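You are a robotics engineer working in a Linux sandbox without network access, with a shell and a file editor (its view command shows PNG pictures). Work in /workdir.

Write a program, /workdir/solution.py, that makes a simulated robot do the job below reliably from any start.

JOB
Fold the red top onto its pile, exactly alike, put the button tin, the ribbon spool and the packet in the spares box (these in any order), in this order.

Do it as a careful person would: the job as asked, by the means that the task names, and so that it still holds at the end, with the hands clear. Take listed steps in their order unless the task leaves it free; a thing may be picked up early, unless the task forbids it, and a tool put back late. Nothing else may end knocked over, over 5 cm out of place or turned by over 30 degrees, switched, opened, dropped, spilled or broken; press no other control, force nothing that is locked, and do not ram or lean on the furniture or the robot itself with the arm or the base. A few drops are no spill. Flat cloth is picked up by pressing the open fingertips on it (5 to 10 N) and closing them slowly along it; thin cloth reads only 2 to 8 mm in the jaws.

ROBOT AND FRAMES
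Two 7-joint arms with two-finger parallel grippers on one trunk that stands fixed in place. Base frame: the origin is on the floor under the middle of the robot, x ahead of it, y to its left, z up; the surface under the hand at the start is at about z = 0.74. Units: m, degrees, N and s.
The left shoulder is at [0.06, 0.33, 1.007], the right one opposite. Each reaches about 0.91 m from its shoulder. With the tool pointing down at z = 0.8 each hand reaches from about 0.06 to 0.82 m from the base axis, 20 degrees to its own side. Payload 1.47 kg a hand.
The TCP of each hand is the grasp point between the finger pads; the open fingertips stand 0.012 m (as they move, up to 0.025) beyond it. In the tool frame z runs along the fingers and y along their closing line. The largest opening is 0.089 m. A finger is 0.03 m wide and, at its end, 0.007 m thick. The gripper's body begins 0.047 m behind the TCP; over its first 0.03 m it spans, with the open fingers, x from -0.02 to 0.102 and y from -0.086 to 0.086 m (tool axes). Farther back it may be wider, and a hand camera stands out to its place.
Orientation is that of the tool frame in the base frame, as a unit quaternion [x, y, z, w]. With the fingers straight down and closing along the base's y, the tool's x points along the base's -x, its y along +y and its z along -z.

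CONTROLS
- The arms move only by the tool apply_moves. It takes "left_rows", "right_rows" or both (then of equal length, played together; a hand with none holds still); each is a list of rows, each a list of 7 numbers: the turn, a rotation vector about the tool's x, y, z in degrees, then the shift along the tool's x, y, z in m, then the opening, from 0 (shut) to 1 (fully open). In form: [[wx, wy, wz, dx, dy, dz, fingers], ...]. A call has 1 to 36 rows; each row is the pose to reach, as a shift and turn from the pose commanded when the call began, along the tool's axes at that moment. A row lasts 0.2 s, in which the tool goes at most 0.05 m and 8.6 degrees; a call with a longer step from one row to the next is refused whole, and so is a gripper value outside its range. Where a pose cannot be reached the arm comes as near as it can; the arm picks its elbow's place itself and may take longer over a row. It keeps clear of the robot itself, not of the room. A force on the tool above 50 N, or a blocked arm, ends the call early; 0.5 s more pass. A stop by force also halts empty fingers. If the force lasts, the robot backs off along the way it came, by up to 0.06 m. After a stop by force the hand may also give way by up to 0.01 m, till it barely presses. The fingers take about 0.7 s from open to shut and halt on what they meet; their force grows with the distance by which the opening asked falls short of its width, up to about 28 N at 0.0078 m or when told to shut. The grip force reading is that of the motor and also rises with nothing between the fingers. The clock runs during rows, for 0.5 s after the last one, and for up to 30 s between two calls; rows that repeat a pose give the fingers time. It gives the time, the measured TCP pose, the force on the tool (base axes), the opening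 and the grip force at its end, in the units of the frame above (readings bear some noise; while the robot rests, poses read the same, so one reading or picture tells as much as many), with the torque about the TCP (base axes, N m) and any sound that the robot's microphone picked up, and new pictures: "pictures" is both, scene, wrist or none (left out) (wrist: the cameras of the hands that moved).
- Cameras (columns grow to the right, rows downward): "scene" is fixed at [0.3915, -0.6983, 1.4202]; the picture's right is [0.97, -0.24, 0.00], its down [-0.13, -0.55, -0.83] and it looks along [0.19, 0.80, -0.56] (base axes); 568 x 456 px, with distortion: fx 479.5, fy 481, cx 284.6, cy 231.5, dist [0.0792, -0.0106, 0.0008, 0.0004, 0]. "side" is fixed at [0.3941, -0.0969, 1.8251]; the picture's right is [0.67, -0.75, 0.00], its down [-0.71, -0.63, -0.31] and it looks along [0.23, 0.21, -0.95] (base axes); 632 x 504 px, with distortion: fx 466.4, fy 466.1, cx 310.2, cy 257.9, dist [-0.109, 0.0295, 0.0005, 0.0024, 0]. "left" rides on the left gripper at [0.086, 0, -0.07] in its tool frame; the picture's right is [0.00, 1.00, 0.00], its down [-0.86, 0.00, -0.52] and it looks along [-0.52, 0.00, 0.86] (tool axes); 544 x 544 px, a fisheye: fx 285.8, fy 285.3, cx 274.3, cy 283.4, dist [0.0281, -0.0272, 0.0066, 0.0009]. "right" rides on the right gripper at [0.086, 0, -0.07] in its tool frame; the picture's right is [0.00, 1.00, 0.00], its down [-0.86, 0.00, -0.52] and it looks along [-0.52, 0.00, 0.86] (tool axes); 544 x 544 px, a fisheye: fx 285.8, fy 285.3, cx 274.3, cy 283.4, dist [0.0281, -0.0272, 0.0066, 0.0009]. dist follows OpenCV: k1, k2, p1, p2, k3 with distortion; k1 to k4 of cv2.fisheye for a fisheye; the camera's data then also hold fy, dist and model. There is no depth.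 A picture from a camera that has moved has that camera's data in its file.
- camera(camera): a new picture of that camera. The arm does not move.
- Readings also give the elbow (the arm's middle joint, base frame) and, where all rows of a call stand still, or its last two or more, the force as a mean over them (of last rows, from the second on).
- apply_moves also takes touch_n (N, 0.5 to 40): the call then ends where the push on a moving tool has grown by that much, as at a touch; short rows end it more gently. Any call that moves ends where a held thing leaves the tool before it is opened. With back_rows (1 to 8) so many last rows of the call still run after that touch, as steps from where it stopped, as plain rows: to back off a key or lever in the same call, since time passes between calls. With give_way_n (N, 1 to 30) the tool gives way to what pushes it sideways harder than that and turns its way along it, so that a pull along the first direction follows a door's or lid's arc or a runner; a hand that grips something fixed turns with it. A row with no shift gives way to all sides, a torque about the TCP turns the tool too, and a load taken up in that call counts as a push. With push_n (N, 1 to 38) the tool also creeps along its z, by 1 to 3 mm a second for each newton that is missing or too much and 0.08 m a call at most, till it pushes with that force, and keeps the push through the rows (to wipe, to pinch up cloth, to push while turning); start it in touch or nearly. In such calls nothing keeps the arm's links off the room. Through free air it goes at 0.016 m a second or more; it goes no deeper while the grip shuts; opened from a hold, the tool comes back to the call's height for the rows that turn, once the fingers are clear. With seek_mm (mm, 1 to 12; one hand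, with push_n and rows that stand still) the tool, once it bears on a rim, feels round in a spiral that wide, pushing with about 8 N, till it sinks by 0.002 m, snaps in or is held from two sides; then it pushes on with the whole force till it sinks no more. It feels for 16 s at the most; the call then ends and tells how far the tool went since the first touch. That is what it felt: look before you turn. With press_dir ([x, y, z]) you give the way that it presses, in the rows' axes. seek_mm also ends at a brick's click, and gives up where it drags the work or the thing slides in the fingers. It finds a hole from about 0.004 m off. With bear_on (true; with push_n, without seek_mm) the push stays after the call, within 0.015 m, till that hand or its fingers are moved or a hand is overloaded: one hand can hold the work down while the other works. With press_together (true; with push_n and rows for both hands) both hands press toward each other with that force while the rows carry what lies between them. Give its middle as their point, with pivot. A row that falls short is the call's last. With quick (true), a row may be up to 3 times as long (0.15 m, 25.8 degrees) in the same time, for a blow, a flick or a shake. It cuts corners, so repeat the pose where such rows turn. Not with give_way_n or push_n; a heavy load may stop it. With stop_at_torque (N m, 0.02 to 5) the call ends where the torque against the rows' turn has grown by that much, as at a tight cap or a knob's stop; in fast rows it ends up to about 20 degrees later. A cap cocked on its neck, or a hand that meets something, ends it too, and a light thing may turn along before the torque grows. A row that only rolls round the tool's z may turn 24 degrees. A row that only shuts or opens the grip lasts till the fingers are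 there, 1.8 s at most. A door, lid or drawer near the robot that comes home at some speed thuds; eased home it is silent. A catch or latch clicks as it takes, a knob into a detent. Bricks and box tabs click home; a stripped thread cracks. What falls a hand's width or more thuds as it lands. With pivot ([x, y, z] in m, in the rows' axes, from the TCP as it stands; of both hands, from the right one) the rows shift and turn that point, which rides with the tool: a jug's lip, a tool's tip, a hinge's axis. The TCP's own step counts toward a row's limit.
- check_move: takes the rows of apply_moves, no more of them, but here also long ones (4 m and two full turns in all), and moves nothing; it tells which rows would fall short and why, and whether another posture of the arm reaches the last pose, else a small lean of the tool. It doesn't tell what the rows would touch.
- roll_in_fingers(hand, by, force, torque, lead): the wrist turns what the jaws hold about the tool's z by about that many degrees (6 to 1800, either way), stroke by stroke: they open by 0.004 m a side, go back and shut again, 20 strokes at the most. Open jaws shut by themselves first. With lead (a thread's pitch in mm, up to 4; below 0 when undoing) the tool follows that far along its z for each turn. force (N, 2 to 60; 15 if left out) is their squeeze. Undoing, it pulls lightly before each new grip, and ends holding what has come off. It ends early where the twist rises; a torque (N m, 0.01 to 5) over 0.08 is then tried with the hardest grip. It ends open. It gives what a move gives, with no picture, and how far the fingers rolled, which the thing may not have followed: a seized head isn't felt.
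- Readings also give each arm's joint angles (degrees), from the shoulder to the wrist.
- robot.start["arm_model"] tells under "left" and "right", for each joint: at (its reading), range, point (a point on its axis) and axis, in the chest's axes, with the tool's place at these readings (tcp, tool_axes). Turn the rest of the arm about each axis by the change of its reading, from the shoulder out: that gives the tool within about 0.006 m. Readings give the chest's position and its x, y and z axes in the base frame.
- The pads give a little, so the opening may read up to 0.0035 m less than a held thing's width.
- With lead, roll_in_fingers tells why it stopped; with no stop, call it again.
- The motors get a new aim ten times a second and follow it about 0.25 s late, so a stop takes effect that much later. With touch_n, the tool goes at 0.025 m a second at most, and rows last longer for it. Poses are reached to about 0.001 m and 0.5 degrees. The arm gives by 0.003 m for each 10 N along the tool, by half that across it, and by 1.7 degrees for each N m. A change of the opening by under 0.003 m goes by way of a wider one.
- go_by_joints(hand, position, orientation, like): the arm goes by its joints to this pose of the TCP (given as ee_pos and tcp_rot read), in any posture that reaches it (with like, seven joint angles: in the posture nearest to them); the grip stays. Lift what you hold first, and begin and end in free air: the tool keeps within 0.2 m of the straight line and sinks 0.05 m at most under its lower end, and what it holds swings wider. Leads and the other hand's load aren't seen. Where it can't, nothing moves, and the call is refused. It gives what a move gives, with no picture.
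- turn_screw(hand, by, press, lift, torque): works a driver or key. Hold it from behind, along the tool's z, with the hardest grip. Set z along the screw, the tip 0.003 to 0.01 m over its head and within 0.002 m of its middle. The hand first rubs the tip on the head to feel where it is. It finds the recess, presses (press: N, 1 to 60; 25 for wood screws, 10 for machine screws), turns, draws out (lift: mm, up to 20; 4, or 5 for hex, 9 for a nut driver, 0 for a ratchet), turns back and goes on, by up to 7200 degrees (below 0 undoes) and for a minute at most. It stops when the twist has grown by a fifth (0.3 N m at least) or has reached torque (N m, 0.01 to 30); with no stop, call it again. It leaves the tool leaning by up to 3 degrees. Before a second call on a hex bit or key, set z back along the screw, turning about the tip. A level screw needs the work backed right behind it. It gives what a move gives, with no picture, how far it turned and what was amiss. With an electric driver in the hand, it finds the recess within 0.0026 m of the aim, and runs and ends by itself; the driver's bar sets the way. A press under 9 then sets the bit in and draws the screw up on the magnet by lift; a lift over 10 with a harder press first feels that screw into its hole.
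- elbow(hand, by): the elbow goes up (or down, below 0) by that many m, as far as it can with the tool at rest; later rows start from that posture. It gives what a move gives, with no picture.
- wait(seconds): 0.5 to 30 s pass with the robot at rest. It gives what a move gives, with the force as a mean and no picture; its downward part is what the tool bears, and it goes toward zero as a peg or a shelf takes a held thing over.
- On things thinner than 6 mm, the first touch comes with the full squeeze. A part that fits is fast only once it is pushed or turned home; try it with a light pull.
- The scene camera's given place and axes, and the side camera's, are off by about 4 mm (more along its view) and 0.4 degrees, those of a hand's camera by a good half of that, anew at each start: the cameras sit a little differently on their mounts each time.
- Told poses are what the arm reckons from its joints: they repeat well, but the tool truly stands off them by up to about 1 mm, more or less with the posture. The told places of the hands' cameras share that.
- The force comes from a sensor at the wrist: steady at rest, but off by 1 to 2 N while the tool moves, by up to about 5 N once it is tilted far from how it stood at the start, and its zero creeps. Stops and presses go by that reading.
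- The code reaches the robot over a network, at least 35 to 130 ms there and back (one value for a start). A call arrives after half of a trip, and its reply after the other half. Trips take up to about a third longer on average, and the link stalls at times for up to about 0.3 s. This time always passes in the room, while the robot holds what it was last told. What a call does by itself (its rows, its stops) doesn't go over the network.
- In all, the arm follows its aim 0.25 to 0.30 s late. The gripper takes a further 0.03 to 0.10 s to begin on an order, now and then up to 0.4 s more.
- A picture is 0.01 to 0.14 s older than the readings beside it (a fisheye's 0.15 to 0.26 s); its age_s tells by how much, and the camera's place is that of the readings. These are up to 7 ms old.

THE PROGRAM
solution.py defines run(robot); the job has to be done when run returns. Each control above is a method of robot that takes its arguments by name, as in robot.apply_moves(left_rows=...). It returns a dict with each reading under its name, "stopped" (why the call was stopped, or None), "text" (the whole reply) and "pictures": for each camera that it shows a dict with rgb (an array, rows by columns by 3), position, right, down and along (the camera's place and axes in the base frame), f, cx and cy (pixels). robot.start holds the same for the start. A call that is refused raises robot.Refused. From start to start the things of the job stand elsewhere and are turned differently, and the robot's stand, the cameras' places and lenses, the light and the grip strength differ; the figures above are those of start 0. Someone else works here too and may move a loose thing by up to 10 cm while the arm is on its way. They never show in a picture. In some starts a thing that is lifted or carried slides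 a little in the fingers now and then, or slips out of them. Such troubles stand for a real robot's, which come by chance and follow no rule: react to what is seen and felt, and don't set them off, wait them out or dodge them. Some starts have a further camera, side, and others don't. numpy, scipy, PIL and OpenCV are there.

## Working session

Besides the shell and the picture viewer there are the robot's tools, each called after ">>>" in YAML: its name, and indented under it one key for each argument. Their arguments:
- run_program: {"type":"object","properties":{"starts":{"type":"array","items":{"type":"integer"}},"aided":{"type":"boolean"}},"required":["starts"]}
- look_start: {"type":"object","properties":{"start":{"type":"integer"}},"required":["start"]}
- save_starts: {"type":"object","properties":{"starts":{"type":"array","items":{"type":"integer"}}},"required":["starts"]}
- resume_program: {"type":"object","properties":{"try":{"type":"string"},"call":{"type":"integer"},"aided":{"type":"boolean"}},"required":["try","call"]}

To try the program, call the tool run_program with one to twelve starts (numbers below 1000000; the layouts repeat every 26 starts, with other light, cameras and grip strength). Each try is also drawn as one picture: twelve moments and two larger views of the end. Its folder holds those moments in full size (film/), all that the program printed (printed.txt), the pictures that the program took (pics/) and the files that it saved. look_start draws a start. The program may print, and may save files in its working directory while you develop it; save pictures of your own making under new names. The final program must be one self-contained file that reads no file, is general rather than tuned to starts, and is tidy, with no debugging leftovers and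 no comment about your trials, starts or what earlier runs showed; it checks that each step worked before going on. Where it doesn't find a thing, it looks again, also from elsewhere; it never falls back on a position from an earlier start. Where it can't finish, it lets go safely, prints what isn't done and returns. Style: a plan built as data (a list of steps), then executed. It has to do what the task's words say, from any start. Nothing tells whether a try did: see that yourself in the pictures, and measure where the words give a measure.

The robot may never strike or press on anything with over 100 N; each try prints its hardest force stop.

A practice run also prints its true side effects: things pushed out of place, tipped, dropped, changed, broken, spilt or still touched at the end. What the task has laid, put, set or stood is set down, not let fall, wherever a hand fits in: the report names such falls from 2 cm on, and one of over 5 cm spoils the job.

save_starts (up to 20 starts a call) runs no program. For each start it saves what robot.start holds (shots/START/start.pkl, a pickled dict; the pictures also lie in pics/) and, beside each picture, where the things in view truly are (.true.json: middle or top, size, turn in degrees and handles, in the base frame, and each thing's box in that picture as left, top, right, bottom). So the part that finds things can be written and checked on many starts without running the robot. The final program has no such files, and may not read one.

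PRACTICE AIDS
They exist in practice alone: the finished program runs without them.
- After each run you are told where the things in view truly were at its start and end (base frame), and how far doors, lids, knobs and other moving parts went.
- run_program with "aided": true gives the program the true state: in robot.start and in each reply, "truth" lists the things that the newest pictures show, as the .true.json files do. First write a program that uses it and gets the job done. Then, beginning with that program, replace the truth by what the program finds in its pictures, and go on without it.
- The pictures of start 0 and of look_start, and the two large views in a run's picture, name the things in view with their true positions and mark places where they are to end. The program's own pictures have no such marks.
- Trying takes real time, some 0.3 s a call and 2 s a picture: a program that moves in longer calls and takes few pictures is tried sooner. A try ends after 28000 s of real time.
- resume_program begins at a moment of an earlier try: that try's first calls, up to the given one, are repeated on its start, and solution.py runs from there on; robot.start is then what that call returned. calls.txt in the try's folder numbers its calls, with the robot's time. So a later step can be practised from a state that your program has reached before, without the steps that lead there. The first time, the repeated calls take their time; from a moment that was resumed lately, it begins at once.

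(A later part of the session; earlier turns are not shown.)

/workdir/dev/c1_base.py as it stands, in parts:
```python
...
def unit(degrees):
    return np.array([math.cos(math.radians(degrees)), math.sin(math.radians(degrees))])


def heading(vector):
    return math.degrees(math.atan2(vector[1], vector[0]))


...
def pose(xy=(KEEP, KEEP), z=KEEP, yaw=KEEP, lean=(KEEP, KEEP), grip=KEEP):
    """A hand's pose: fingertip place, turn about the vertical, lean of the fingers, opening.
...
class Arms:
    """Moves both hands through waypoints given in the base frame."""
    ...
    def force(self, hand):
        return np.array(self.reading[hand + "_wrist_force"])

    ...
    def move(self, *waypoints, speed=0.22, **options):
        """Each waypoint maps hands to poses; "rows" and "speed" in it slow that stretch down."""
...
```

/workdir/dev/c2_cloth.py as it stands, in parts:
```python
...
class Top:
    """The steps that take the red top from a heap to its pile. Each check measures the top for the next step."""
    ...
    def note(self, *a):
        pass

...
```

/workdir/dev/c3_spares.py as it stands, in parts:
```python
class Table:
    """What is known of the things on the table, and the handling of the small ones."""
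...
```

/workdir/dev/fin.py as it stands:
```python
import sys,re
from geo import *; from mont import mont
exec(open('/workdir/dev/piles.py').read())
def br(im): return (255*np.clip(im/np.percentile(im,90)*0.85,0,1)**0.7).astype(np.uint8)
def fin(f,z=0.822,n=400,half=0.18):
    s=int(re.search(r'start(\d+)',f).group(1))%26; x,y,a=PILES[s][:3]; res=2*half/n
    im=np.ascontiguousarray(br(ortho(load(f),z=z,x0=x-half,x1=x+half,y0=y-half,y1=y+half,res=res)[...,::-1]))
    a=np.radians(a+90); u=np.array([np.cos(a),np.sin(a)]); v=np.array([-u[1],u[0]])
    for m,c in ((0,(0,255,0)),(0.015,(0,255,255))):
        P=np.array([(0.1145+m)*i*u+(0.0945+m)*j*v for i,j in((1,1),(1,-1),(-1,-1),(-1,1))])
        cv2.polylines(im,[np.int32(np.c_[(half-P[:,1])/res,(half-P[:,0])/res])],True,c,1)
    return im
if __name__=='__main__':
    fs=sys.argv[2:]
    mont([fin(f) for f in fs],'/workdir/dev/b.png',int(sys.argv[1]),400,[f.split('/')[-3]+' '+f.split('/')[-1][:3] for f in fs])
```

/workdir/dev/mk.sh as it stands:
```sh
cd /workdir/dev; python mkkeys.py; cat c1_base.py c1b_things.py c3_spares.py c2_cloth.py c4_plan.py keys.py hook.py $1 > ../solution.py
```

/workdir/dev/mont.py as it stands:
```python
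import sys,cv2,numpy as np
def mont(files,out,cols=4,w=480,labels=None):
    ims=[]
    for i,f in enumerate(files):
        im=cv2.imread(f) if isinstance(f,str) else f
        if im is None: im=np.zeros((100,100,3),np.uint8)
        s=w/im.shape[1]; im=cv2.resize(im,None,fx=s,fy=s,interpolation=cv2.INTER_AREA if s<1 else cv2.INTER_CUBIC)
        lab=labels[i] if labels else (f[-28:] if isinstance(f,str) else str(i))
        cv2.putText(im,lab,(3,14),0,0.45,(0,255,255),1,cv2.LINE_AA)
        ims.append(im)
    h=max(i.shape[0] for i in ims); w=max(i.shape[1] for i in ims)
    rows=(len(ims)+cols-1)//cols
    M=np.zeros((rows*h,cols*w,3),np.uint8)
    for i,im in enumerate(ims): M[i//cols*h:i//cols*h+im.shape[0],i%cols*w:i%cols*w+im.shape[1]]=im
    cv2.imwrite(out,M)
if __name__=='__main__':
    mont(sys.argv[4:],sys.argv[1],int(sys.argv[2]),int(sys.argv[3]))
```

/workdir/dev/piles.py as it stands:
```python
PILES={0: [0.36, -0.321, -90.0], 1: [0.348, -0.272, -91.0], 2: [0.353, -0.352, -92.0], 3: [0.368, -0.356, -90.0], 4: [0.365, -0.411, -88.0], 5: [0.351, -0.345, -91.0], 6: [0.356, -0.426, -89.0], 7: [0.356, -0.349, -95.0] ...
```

View /workdir/runs/033_start133/film.png

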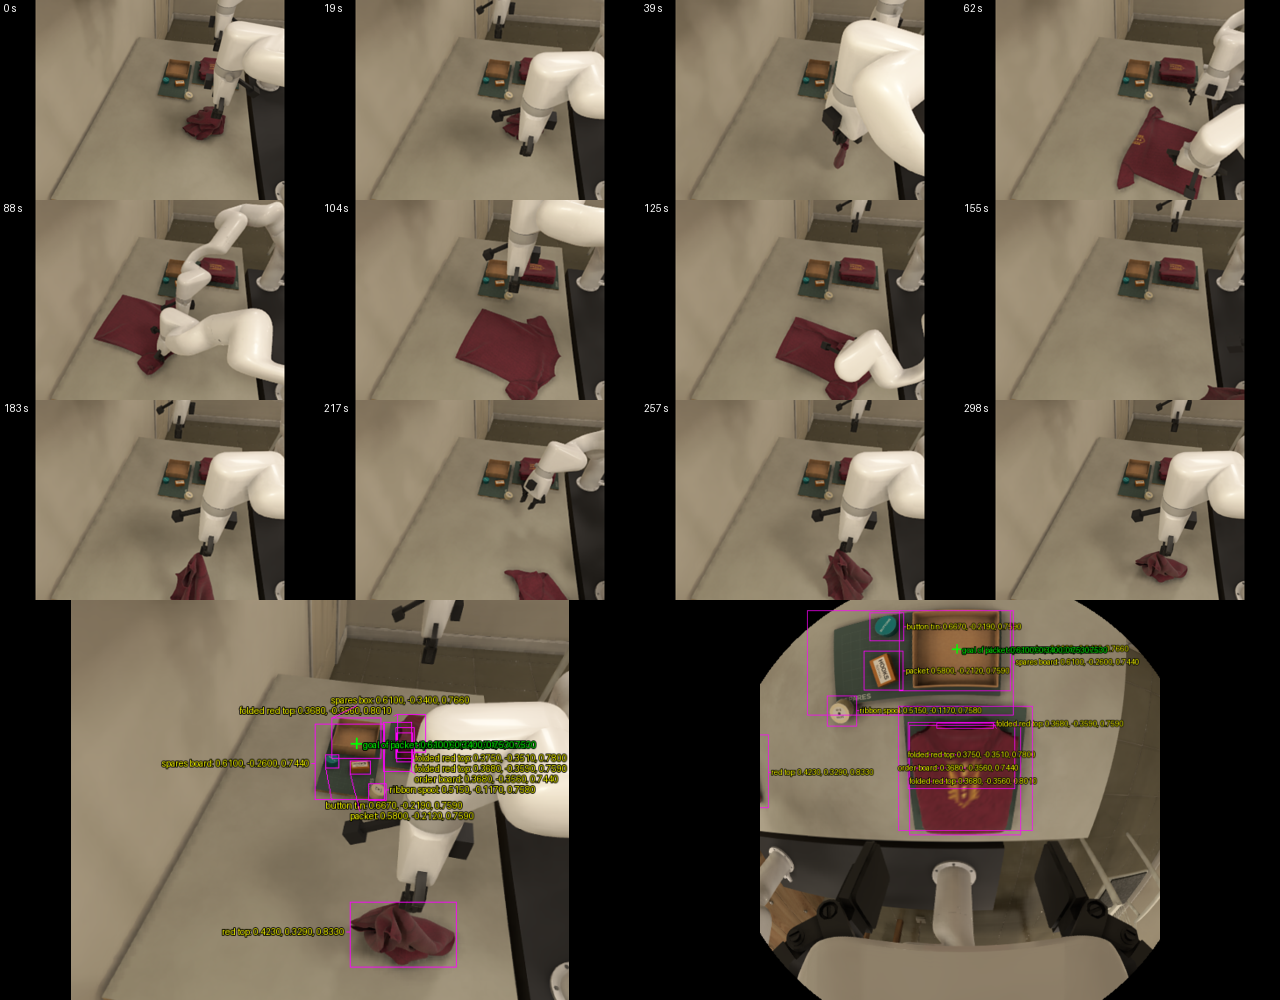

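```bash
cd /workdir/dev; W=450 python show.py 033 E; python t_on.py 033 | sed 's/first.*| sq\(.*\)| sq/| sq/'; ls ../runs/033_start133/pics | grep png | tr '\n' ' '; cut -c1-150 ../runs/033_start133/calls.txt | sed -n 45,100p
```

```text
130 | sq0.92 ext [-106  114  -87   97] sl-1.3 print [18  9] -0.8 596
131 | sq0.92 ext [-112  119 -100  109] sl5.9 print [10 22] -2.8 564
132 | sq0.93 ext [-113  113  -99  100] sl4.6 print [9 3] 4.1 623
133 first [(0.036, (0.82)), (0.027, (0.68))] | sq0.93 ext [-108  108  -88   94] sl1.2 print [7 3] -3.9 606
134 | sq0.91 ext [-113  112  -92   90] sl1.2 print [8 3] 8.6 597
135 | sq0.91 ext [-120  118  -99   98] sl2.9 print [14 -4] 0.1 626
136 | sq0.93 ext [-107  117 -105   97] sl2.1 print [11 -3] 0.4 572
138 | sq0.91 ext [-104  121  -98   88] sl0.2 print [ 26 -13] 3.1 606
141 | sq0.86 ext [-121  113  -90  107] sl1.9 print [12  9] 1.9 588
145 | sq0.92 ext [-114  109  -93   95] sl1.8 print [8 7] 4.4 559
152 | sq0.93 ext [-106  115  -90   94] sl0.8 print [ 9 19] -2.4 588
154 | sq0.92 ext [-112  114 -103   90] sl4.5 print [14 -6] 11.7 596
000_left.png 000_right.png 000_scene.png 000_side.png 005_right.png 007_right.png 010_right.png 012_left.png 014_right.png 015_right.png 019_left.png 039_left.png 051_left.png 059_left.png 065_left.png 080_left.png 082_left.png 084_left.png 092_left.png 094_left.png 096_left.png 102_left.png 104_left.png 117_left.png 122_left.png 125_right.png 127_left.png 129_left.png 131_left.png 137_left.png 138_left.png 139_left.png 140_left.png 142_left.png 143_left.png 145_left.png 146_left.png 148_right.png 151_left.png 161_left.png 163_left.png 165_right.png 167_left.png 178_left.png 179_left.png 181_right.png 183_left.png 194_left.png 195_left.png 197_right.png 45 98.7 s apply_moves
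46 98.8 s camera
47 99.8 s go_by_joints
48 102.2 s go_by_joints
49 104.0 s apply_moves
50 104.0 s camera
51 106.5 s apply_moves
52 110.2 s apply_moves
53 112.4 s apply_moves
54 114.0 s apply_moves
55 115.0 s apply_moves
56 117.5 s apply_moves
57 120.6 s apply_moves
58 122.4 s apply_moves
59 124.6 s apply_moves
60 125.5 s apply_moves
61 127.7 s apply_moves
62 127.7 s camera
63 128.9 s apply_moves
64 129.0 s camera
65 130.0 s apply_moves
66 130.1 s camera
67 135.9 s apply_moves
68 139.5 s apply_moves
69 140.9 s apply_moves
70 142.3 s apply_moves
71 144.9 s apply_moves
72 144.9 s camera
73 146.6 s apply_moves
74 146.6 s camera
75 148.2 s apply_moves
76 148.3 s camera
77 149.1 s apply_moves
78 150.0 s go_by_joints
79 152.1 s go_by_joints
80 154.9 s apply_moves
81 154.9 s camera
82 156.2 s apply_moves
83 156.2 s camera
84 158.1 s apply_moves
85 160.6 s apply_moves
86 162.8 s apply_moves
87 164.0 s apply_moves
88 165.8 s apply_moves
89 169.6 s apply_moves
90 170.4 s apply_moves
91 171.2 s go_by_joints
92 173.5 s go_by_joints
93 175.5 s apply_moves
94 175.5 s camera
95 176.4 s apply_moves
96 177.2 s go_by_joints
97 178.5 s go_by_joints
98 180.7 s apply_moves
99 180.7 s camera
100 183.1 s apply_moves
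```

View /workdir/dev/a.png

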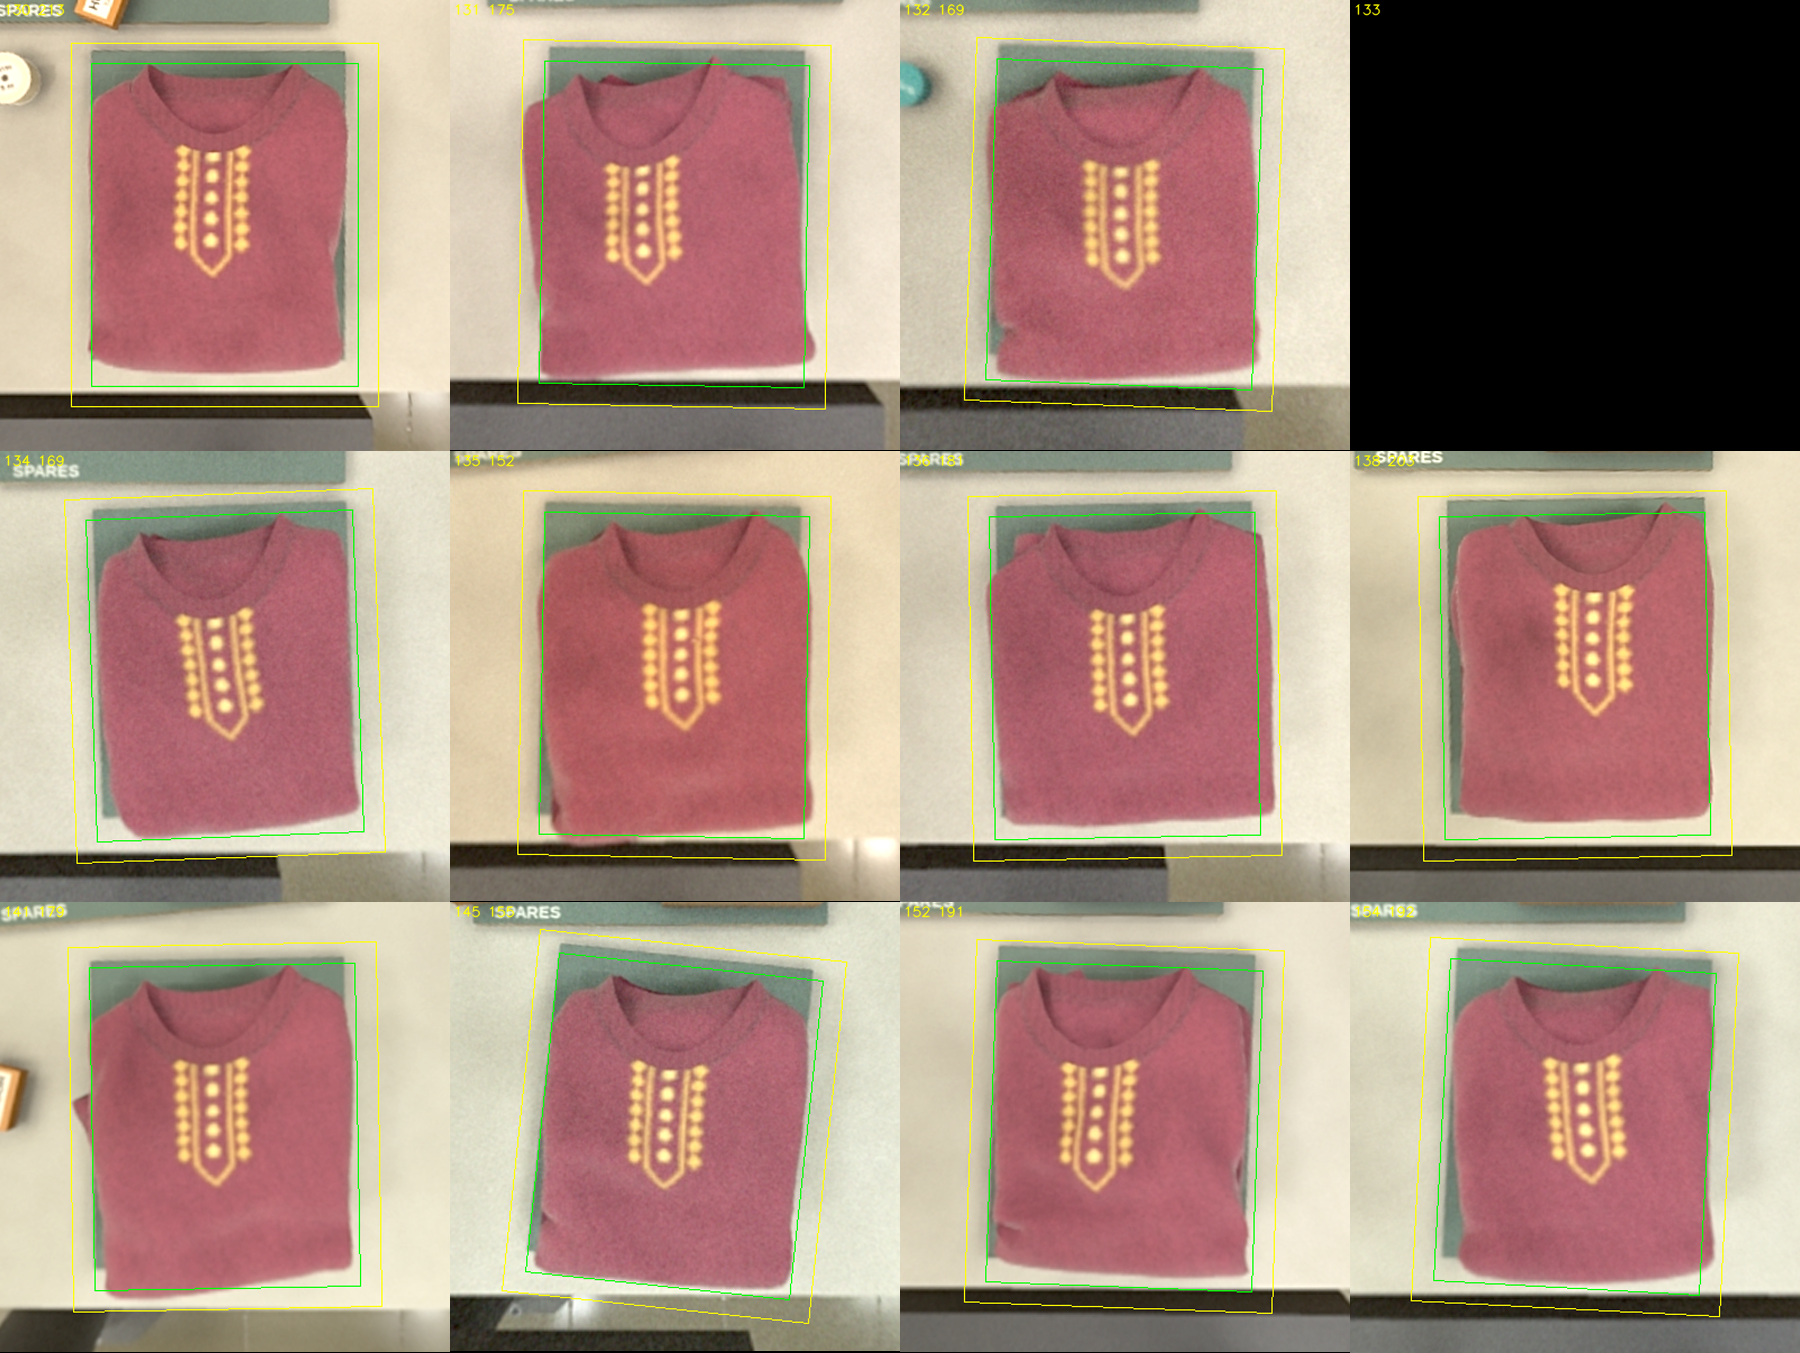

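```bash
cd /workdir/dev; python -c "
from mont import mont; import cv2
from fin import br
P='../runs/033_start133/pics/'
N=['065','084','092','094','096','102','117','122']
mont([br(cv2.imread(P+n+'_left.png')) for n in N],'a.png',4,480,N)"; ls ../runs/033_start133 ../runs/033_start133/film
```

```text
../runs/033_start133:
calls.txt
film
film.png
pics
printed.txt
solution.py

../runs/033_start133/film:
00_0s.png
01_19s.png
02_39s.png
03_62s.png
04_88s.png
05_104s.png
06_125s.png
07_155s.png
08_183s.png
09_217s.png
10_257s.png
11_298s.png
```

View /workdir/dev/a.png

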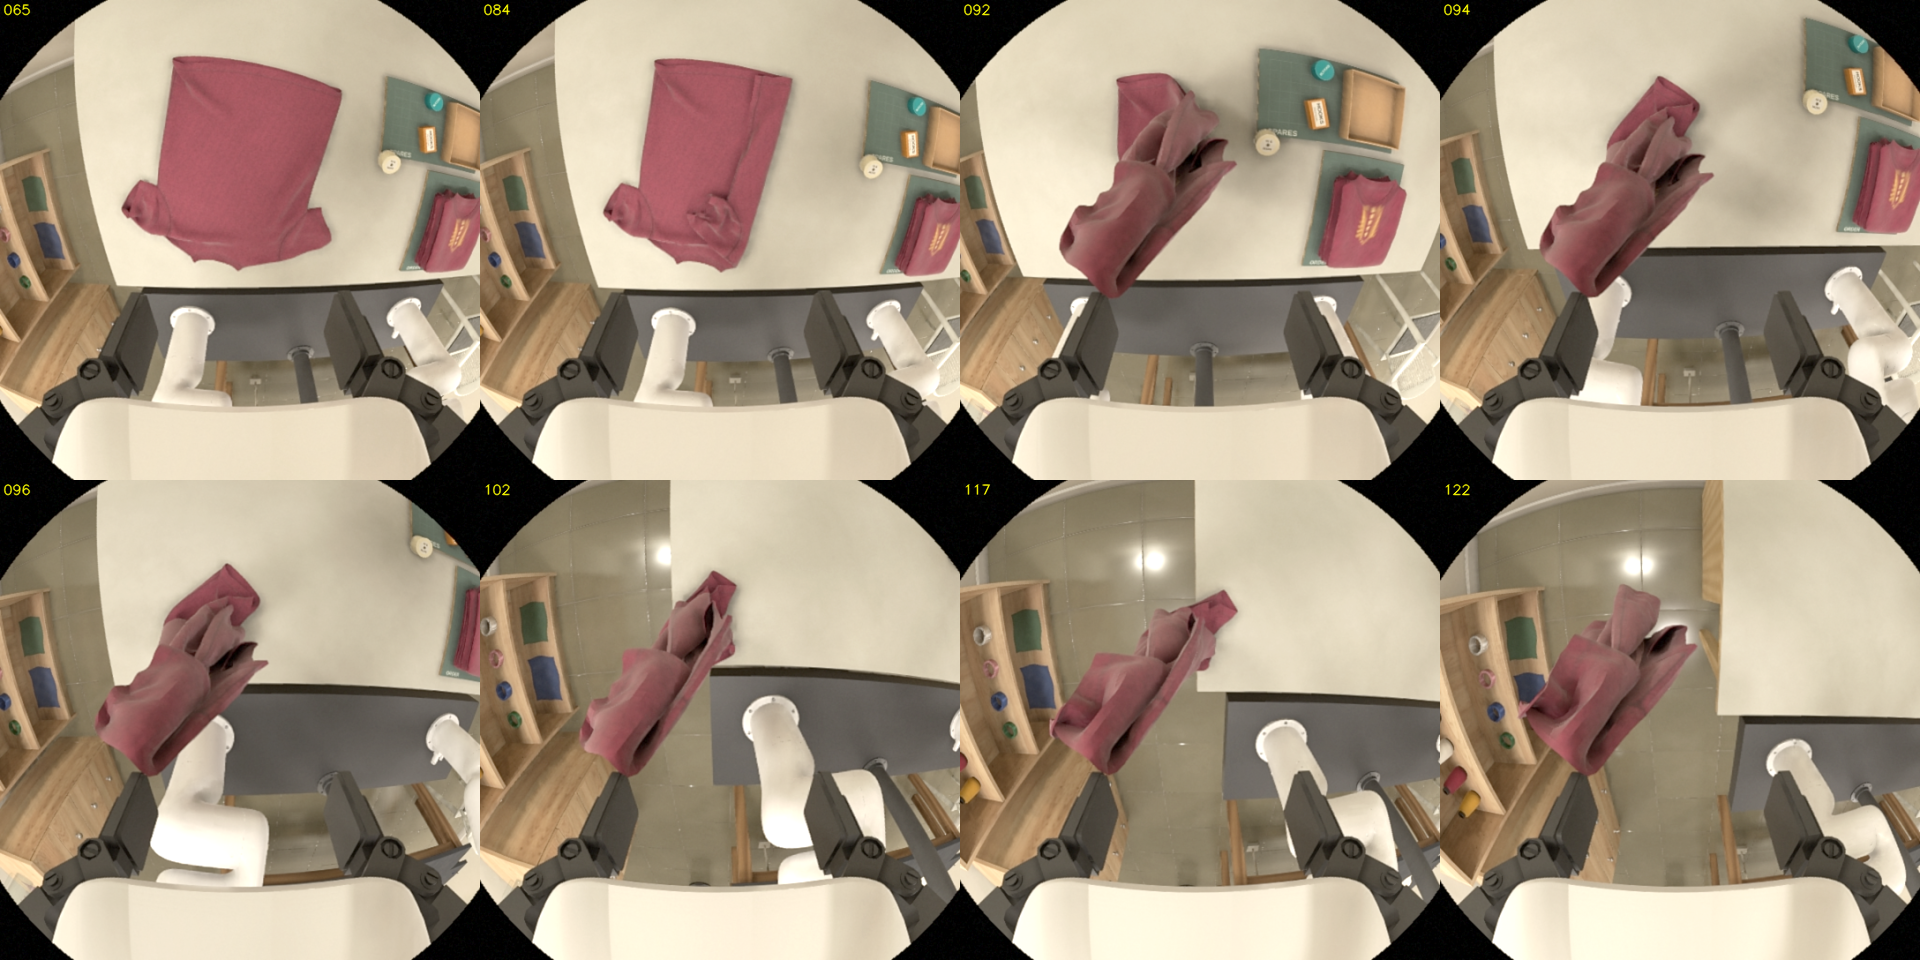

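```bash
cd /workdir/dev; cat > e27.py <<'EOF'
def main(robot):
    A=Arms(robot); T=Top(A,Table(A))
    A.state['left'][6]=A.state['right'][6]=0.9
    T.note('start',A.force('left'),A.force('right'),'left')
    s=A.state['left'].copy(); away=unit(heading(s[:2]-A.state['right'][:2]))
    for d,z in ((0,0.012),(0,0.025),(0.01,0.025),(0.02,0.025),(0.03,0.025),(0.04,0.03),(0.04,0.09)):
        A.move({'left':pose(s[:2]+d*away,s[2]+z)},{'left':pose(),'rows':3})
        T.note(f'{d} {z}',A.force('left'),A.force('right'),'left','scene')
EOF
sh mk.sh e27.py
```

```text
(no output)
```

>>> resume_program:
  try: "033_start133"
  call: 68
  aided: true

```text
start 133: the program ran to its end; ended at 150 s after 22 calls; force stops 0; side effects: red top is still touched; picture: runs/034_start133/film.png
truly, at the start (base frame, m): red top middle [0.403, 0.052, 0.772], its own corners (two of the hem, then the upper outer ends) [[0.409, -0.027, 0.741], [0.399, 0.045, 0.741], [0.5, 0.103, 0.741], [0.327, -0.005, 0.741]], the middle of its top edge [0.423, 0.136, 0.745], 21% lying open; button tin middle [0.667, -0.219, 0.759], turned -37.0 degrees; spares box top [0.61, -0.34, 0.753], turned -90.0 degrees; ribbon spool middle [0.515, -0.117, 0.758], turned 86.0 degrees; packet middle [0.58, -0.212, 0.759], turned -164.0 degrees; folded red top middle [0.368, -0.356, 0.801], turned -90.0 degrees; folded red top middle [0.375, -0.351, 0.78], turned -89.0 degrees; folded red top middle [0.368, -0.359, 0.759], turned -92.0 degrees; order board middle [0.368, -0.356, 0.744], turned -90.0 degrees; spares board middle [0.61, -0.26, 0.744], turned -90.0 degrees; spares box middle [0.61, -0.34, 0.766], turned -90.0 degrees
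truly, at the end (base frame, m): red top middle [0.424, 0.035, 0.754], its own corners (two of the hem, then the upper outer ends) [[0.639, 0.165, 0.752], [0.645, -0.022, 0.755], [0.305, 0.018, 0.799], [0.323, 0.214, 0.76]], the middle of its top edge [0.233, 0.003, 0.742], 69% lying open; button tin middle [0.667, -0.219, 0.759], turned -37.0 degrees; spares box top [0.61, -0.34, 0.753], turned -90.0 degrees; ribbon spool middle [0.515, -0.117, 0.758], turned 86.0 degrees; packet middle [0.58, -0.212, 0.759], turned -164.0 degrees; spares board middle [0.61, -0.26, 0.744], turned -90.0 degrees; spares box middle [0.61, -0.34, 0.766], turned -90.0 degrees; folded red top middle [0.375, -0.351, 0.78], turned -89.0 degrees; folded red top middle [0.368, -0.356, 0.801], turned -90.0 degrees; folded red top middle [0.368, -0.359, 0.759], turned -92.0 degrees; order board middle [0.368, -0.356, 0.744], turned -90.0 degrees
```

```bash
cd /workdir/dev; cut -c1-260 ../runs/034_start133/log.txt; python -c "
from mont import mont; import cv2,glob
from fin import br
F=sorted(glob.glob('../runs/034_start133/pics/*_left.png'))[-8:]
mont([br(cv2.imread(f))[130:470,60:400] for f in F],'a.png',4,420,[f[-12:-9] for f in F])"
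```

```text
[start] 140/2 [-0.1, 1.5, 4.7] [0.3, 1.1, 3.5] left
   top [[0.639,0.165,0.752],[0.647,-0.023,0.755],[0.351,0.035,0.75],[0.323,0.214,0.76]] neck [0.234, 0.001, 0.743] open 0.73 z 0.769
[0 0.012] 141/17 [0.2, 0.0, -0.4] [0.1, 1.1, 3.7] left scene
   top [[0.639,0.165,0.752],[0.647,-0.023,0.755],[0.351,0.033,0.752],[0.323,0.214,0.76]] neck [0.234, 0.002, 0.743] open 0.73 z 0.769
[0 0.025] 142/30 [0.2, -0.4, 0.1] [0.2, 1.2, 3.5] left scene
   top [[0.639,0.165,0.752],[0.647,-0.024,0.755],[0.351,0.032,0.753],[0.323,0.214,0.76]] neck [0.234, 0.002, 0.742] open 0.73 z 0.769
[0.01 0.025] 144/42 [0.2, -0.1, 0.1] [0.1, 1.1, 3.7] left scene
   top [[0.639,0.165,0.752],[0.647,-0.024,0.755],[0.341,0.03,0.75],[0.323,0.214,0.76]] neck [0.234, 0.002, 0.742] open 0.73 z 0.776
[0.02 0.025] 146/54 [0.4, -0.2, -0.4] [0.2, 1.0, 3.6] left scene
   top [[0.639,0.165,0.752],[0.648,-0.023,0.754],[0.334,0.025,0.748],[0.323,0.214,0.76]] neck [0.234, 0.002, 0.742] open 0.73 z 0.78
[0.03 0.025] 147/66 [0.6, -0.2, -0.2] [0.1, 1.0, 3.8] left scene
   top [[0.639,0.165,0.752],[0.648,-0.023,0.755],[0.325,0.025,0.748],[0.323,0.214,0.76]] neck [0.234, 0.002, 0.742] open 0.72 z 0.782
[0.04 0.03] 149/80 [1.0, -0.4, -0.5] [-0.1, 0.9, 3.6] left scene
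   top [[0.639,0.165,0.752],[0.647,-0.024,0.755],[0.312,0.026,0.749],[0.323,0.214,0.76]] neck [0.233, 0.003, 0.742] open 0.71 z 0.786
[0.04 0.09] 150/95 [1.6, -0.3, -0.8] [-0.7, 0.5, 4.1] left scene
   top [[0.639,0.165,0.752],[0.645,-0.022,0.755],[0.305,0.018,0.799],[0.323,0.214,0.76]] neck [0.233, 0.003, 0.742] open 0.69 z 0.834
```

View /workdir/dev/a.png

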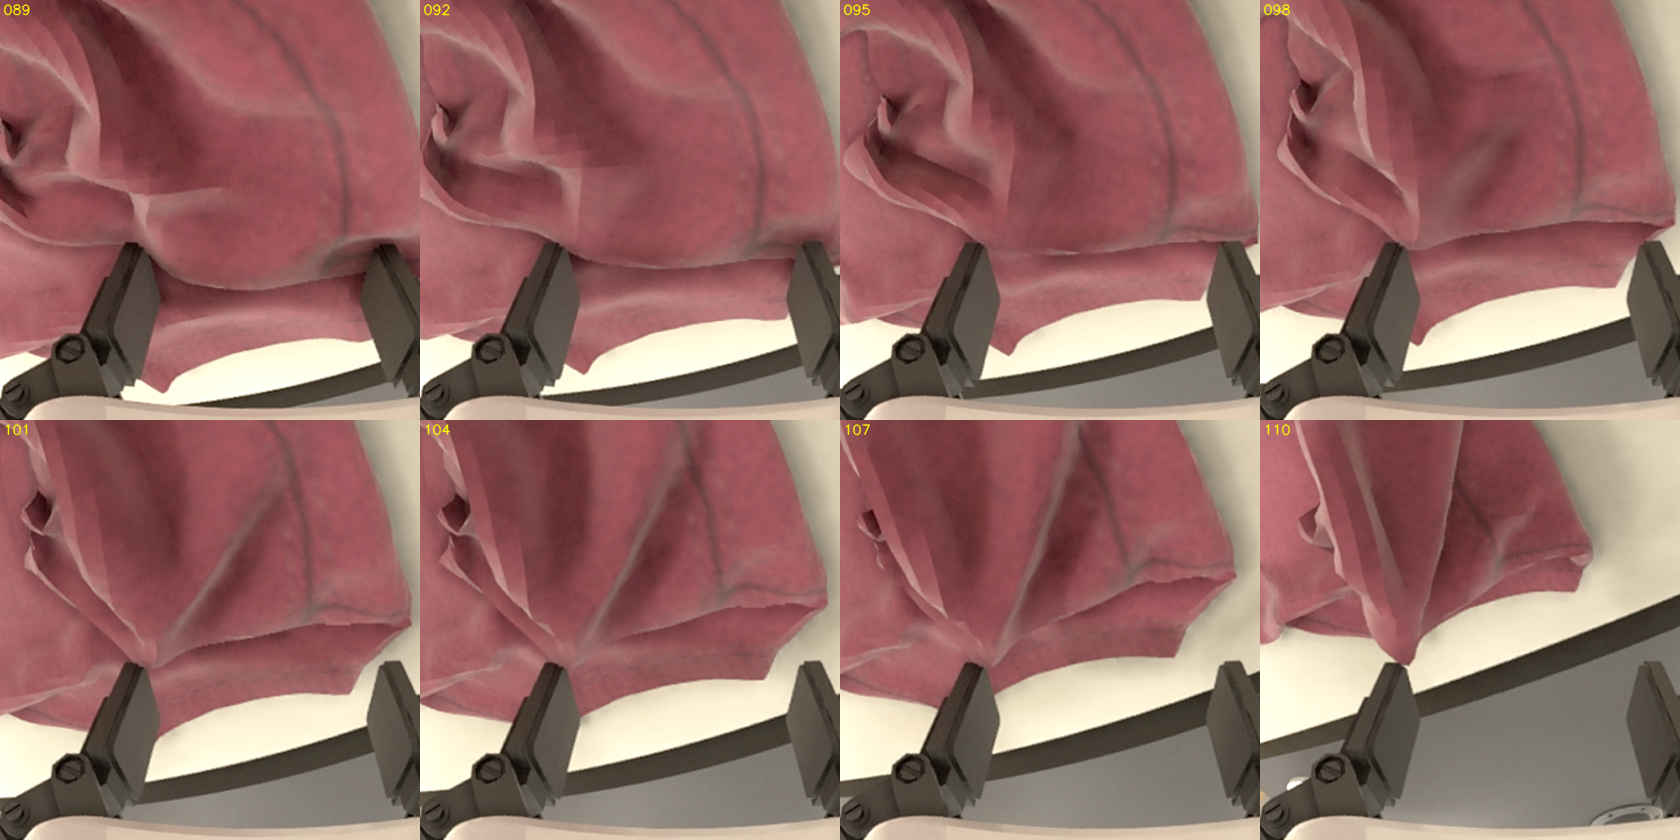

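```bash
cd /workdir/dev; W=300 python show.py 033 -6,-5,-4,-3,-2,-1 131,138,141,152,154
```

```text
(no output)
```

View /workdir/dev/a.png

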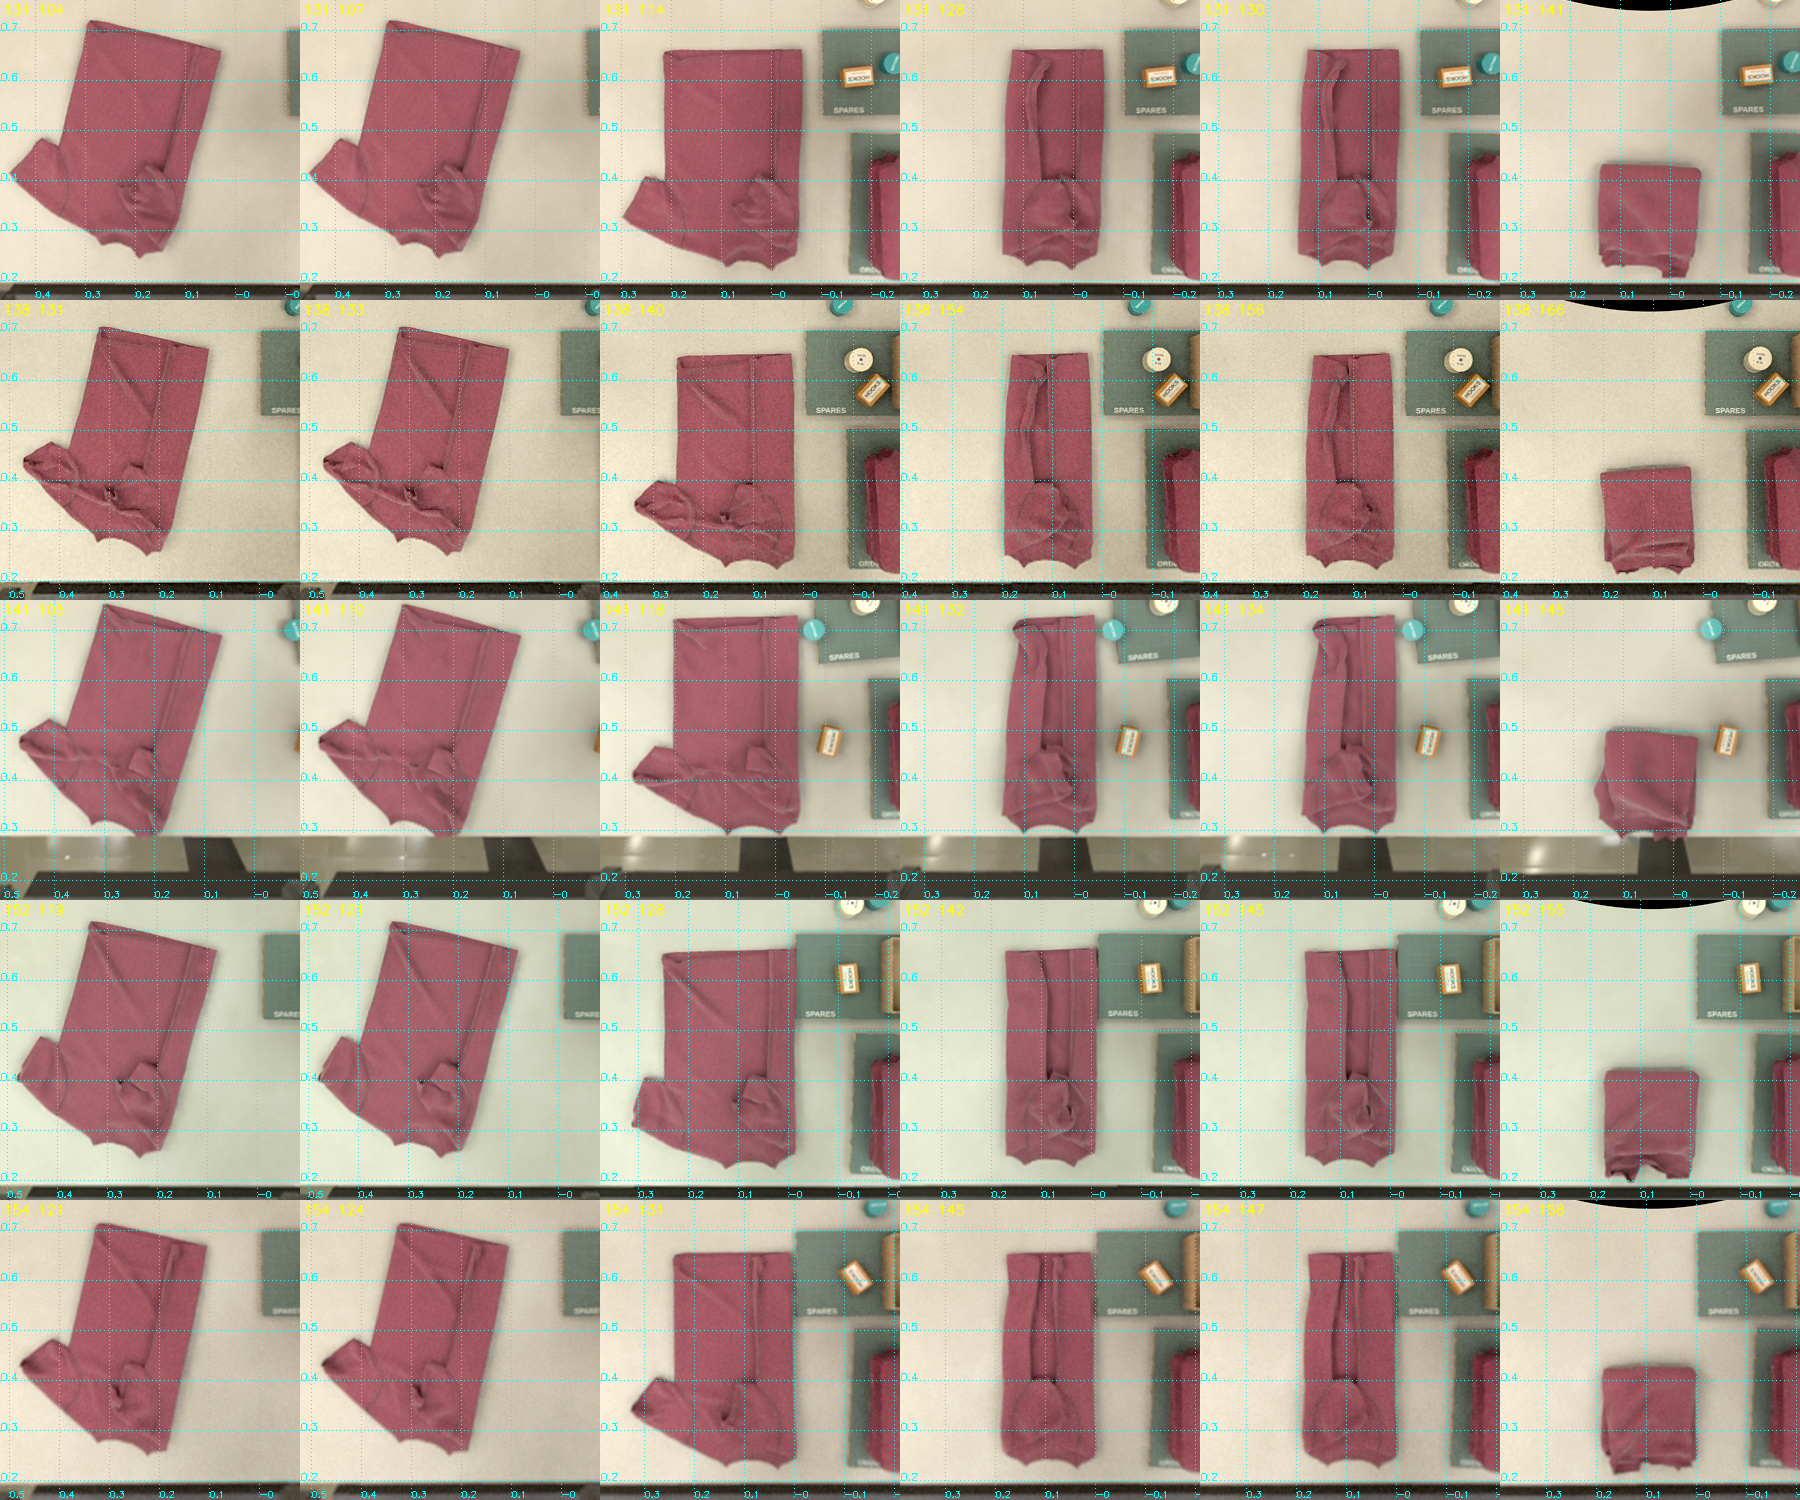

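```bash
cd /workdir/dev; W=450 python show.py 033 1,2,3,4 138,154; grep -h -B3 -A3 "too little" ../runs/03[0-2]_start*/log.txt | grep -E "^\[shut|too little" | cut -c1-170
```

```text
[shut] 145/1573 l:[0.409,0.384,0.744] y223 l[-8,-8] Fz4 w0.0 j1 r:[0.285,0.151,0.743] y43 l[8,9] Fz7 w0.0 j118
PRINT turn it face down: the fingers caught too little cloth
[shut] 175/1084 l:[0.324,0.05,0.743] y163 l[0,0] Fz6 w4.4 j25 r:[0.604,0.03,0.748] y163 l[0,0] Fz-0 w0.0 j10
PRINT fold in the right side: the fingers caught too little cloth
[shut] 148/1114 l:[0.325,0.046,0.744] y163 l[0,0] Fz5 w3.5 j56 r:[0.611,0.039,0.746] y164 l[-1,0] Fz0 w0.8 j-23
PRINT fold in the right side: the fingers caught too little cloth
```

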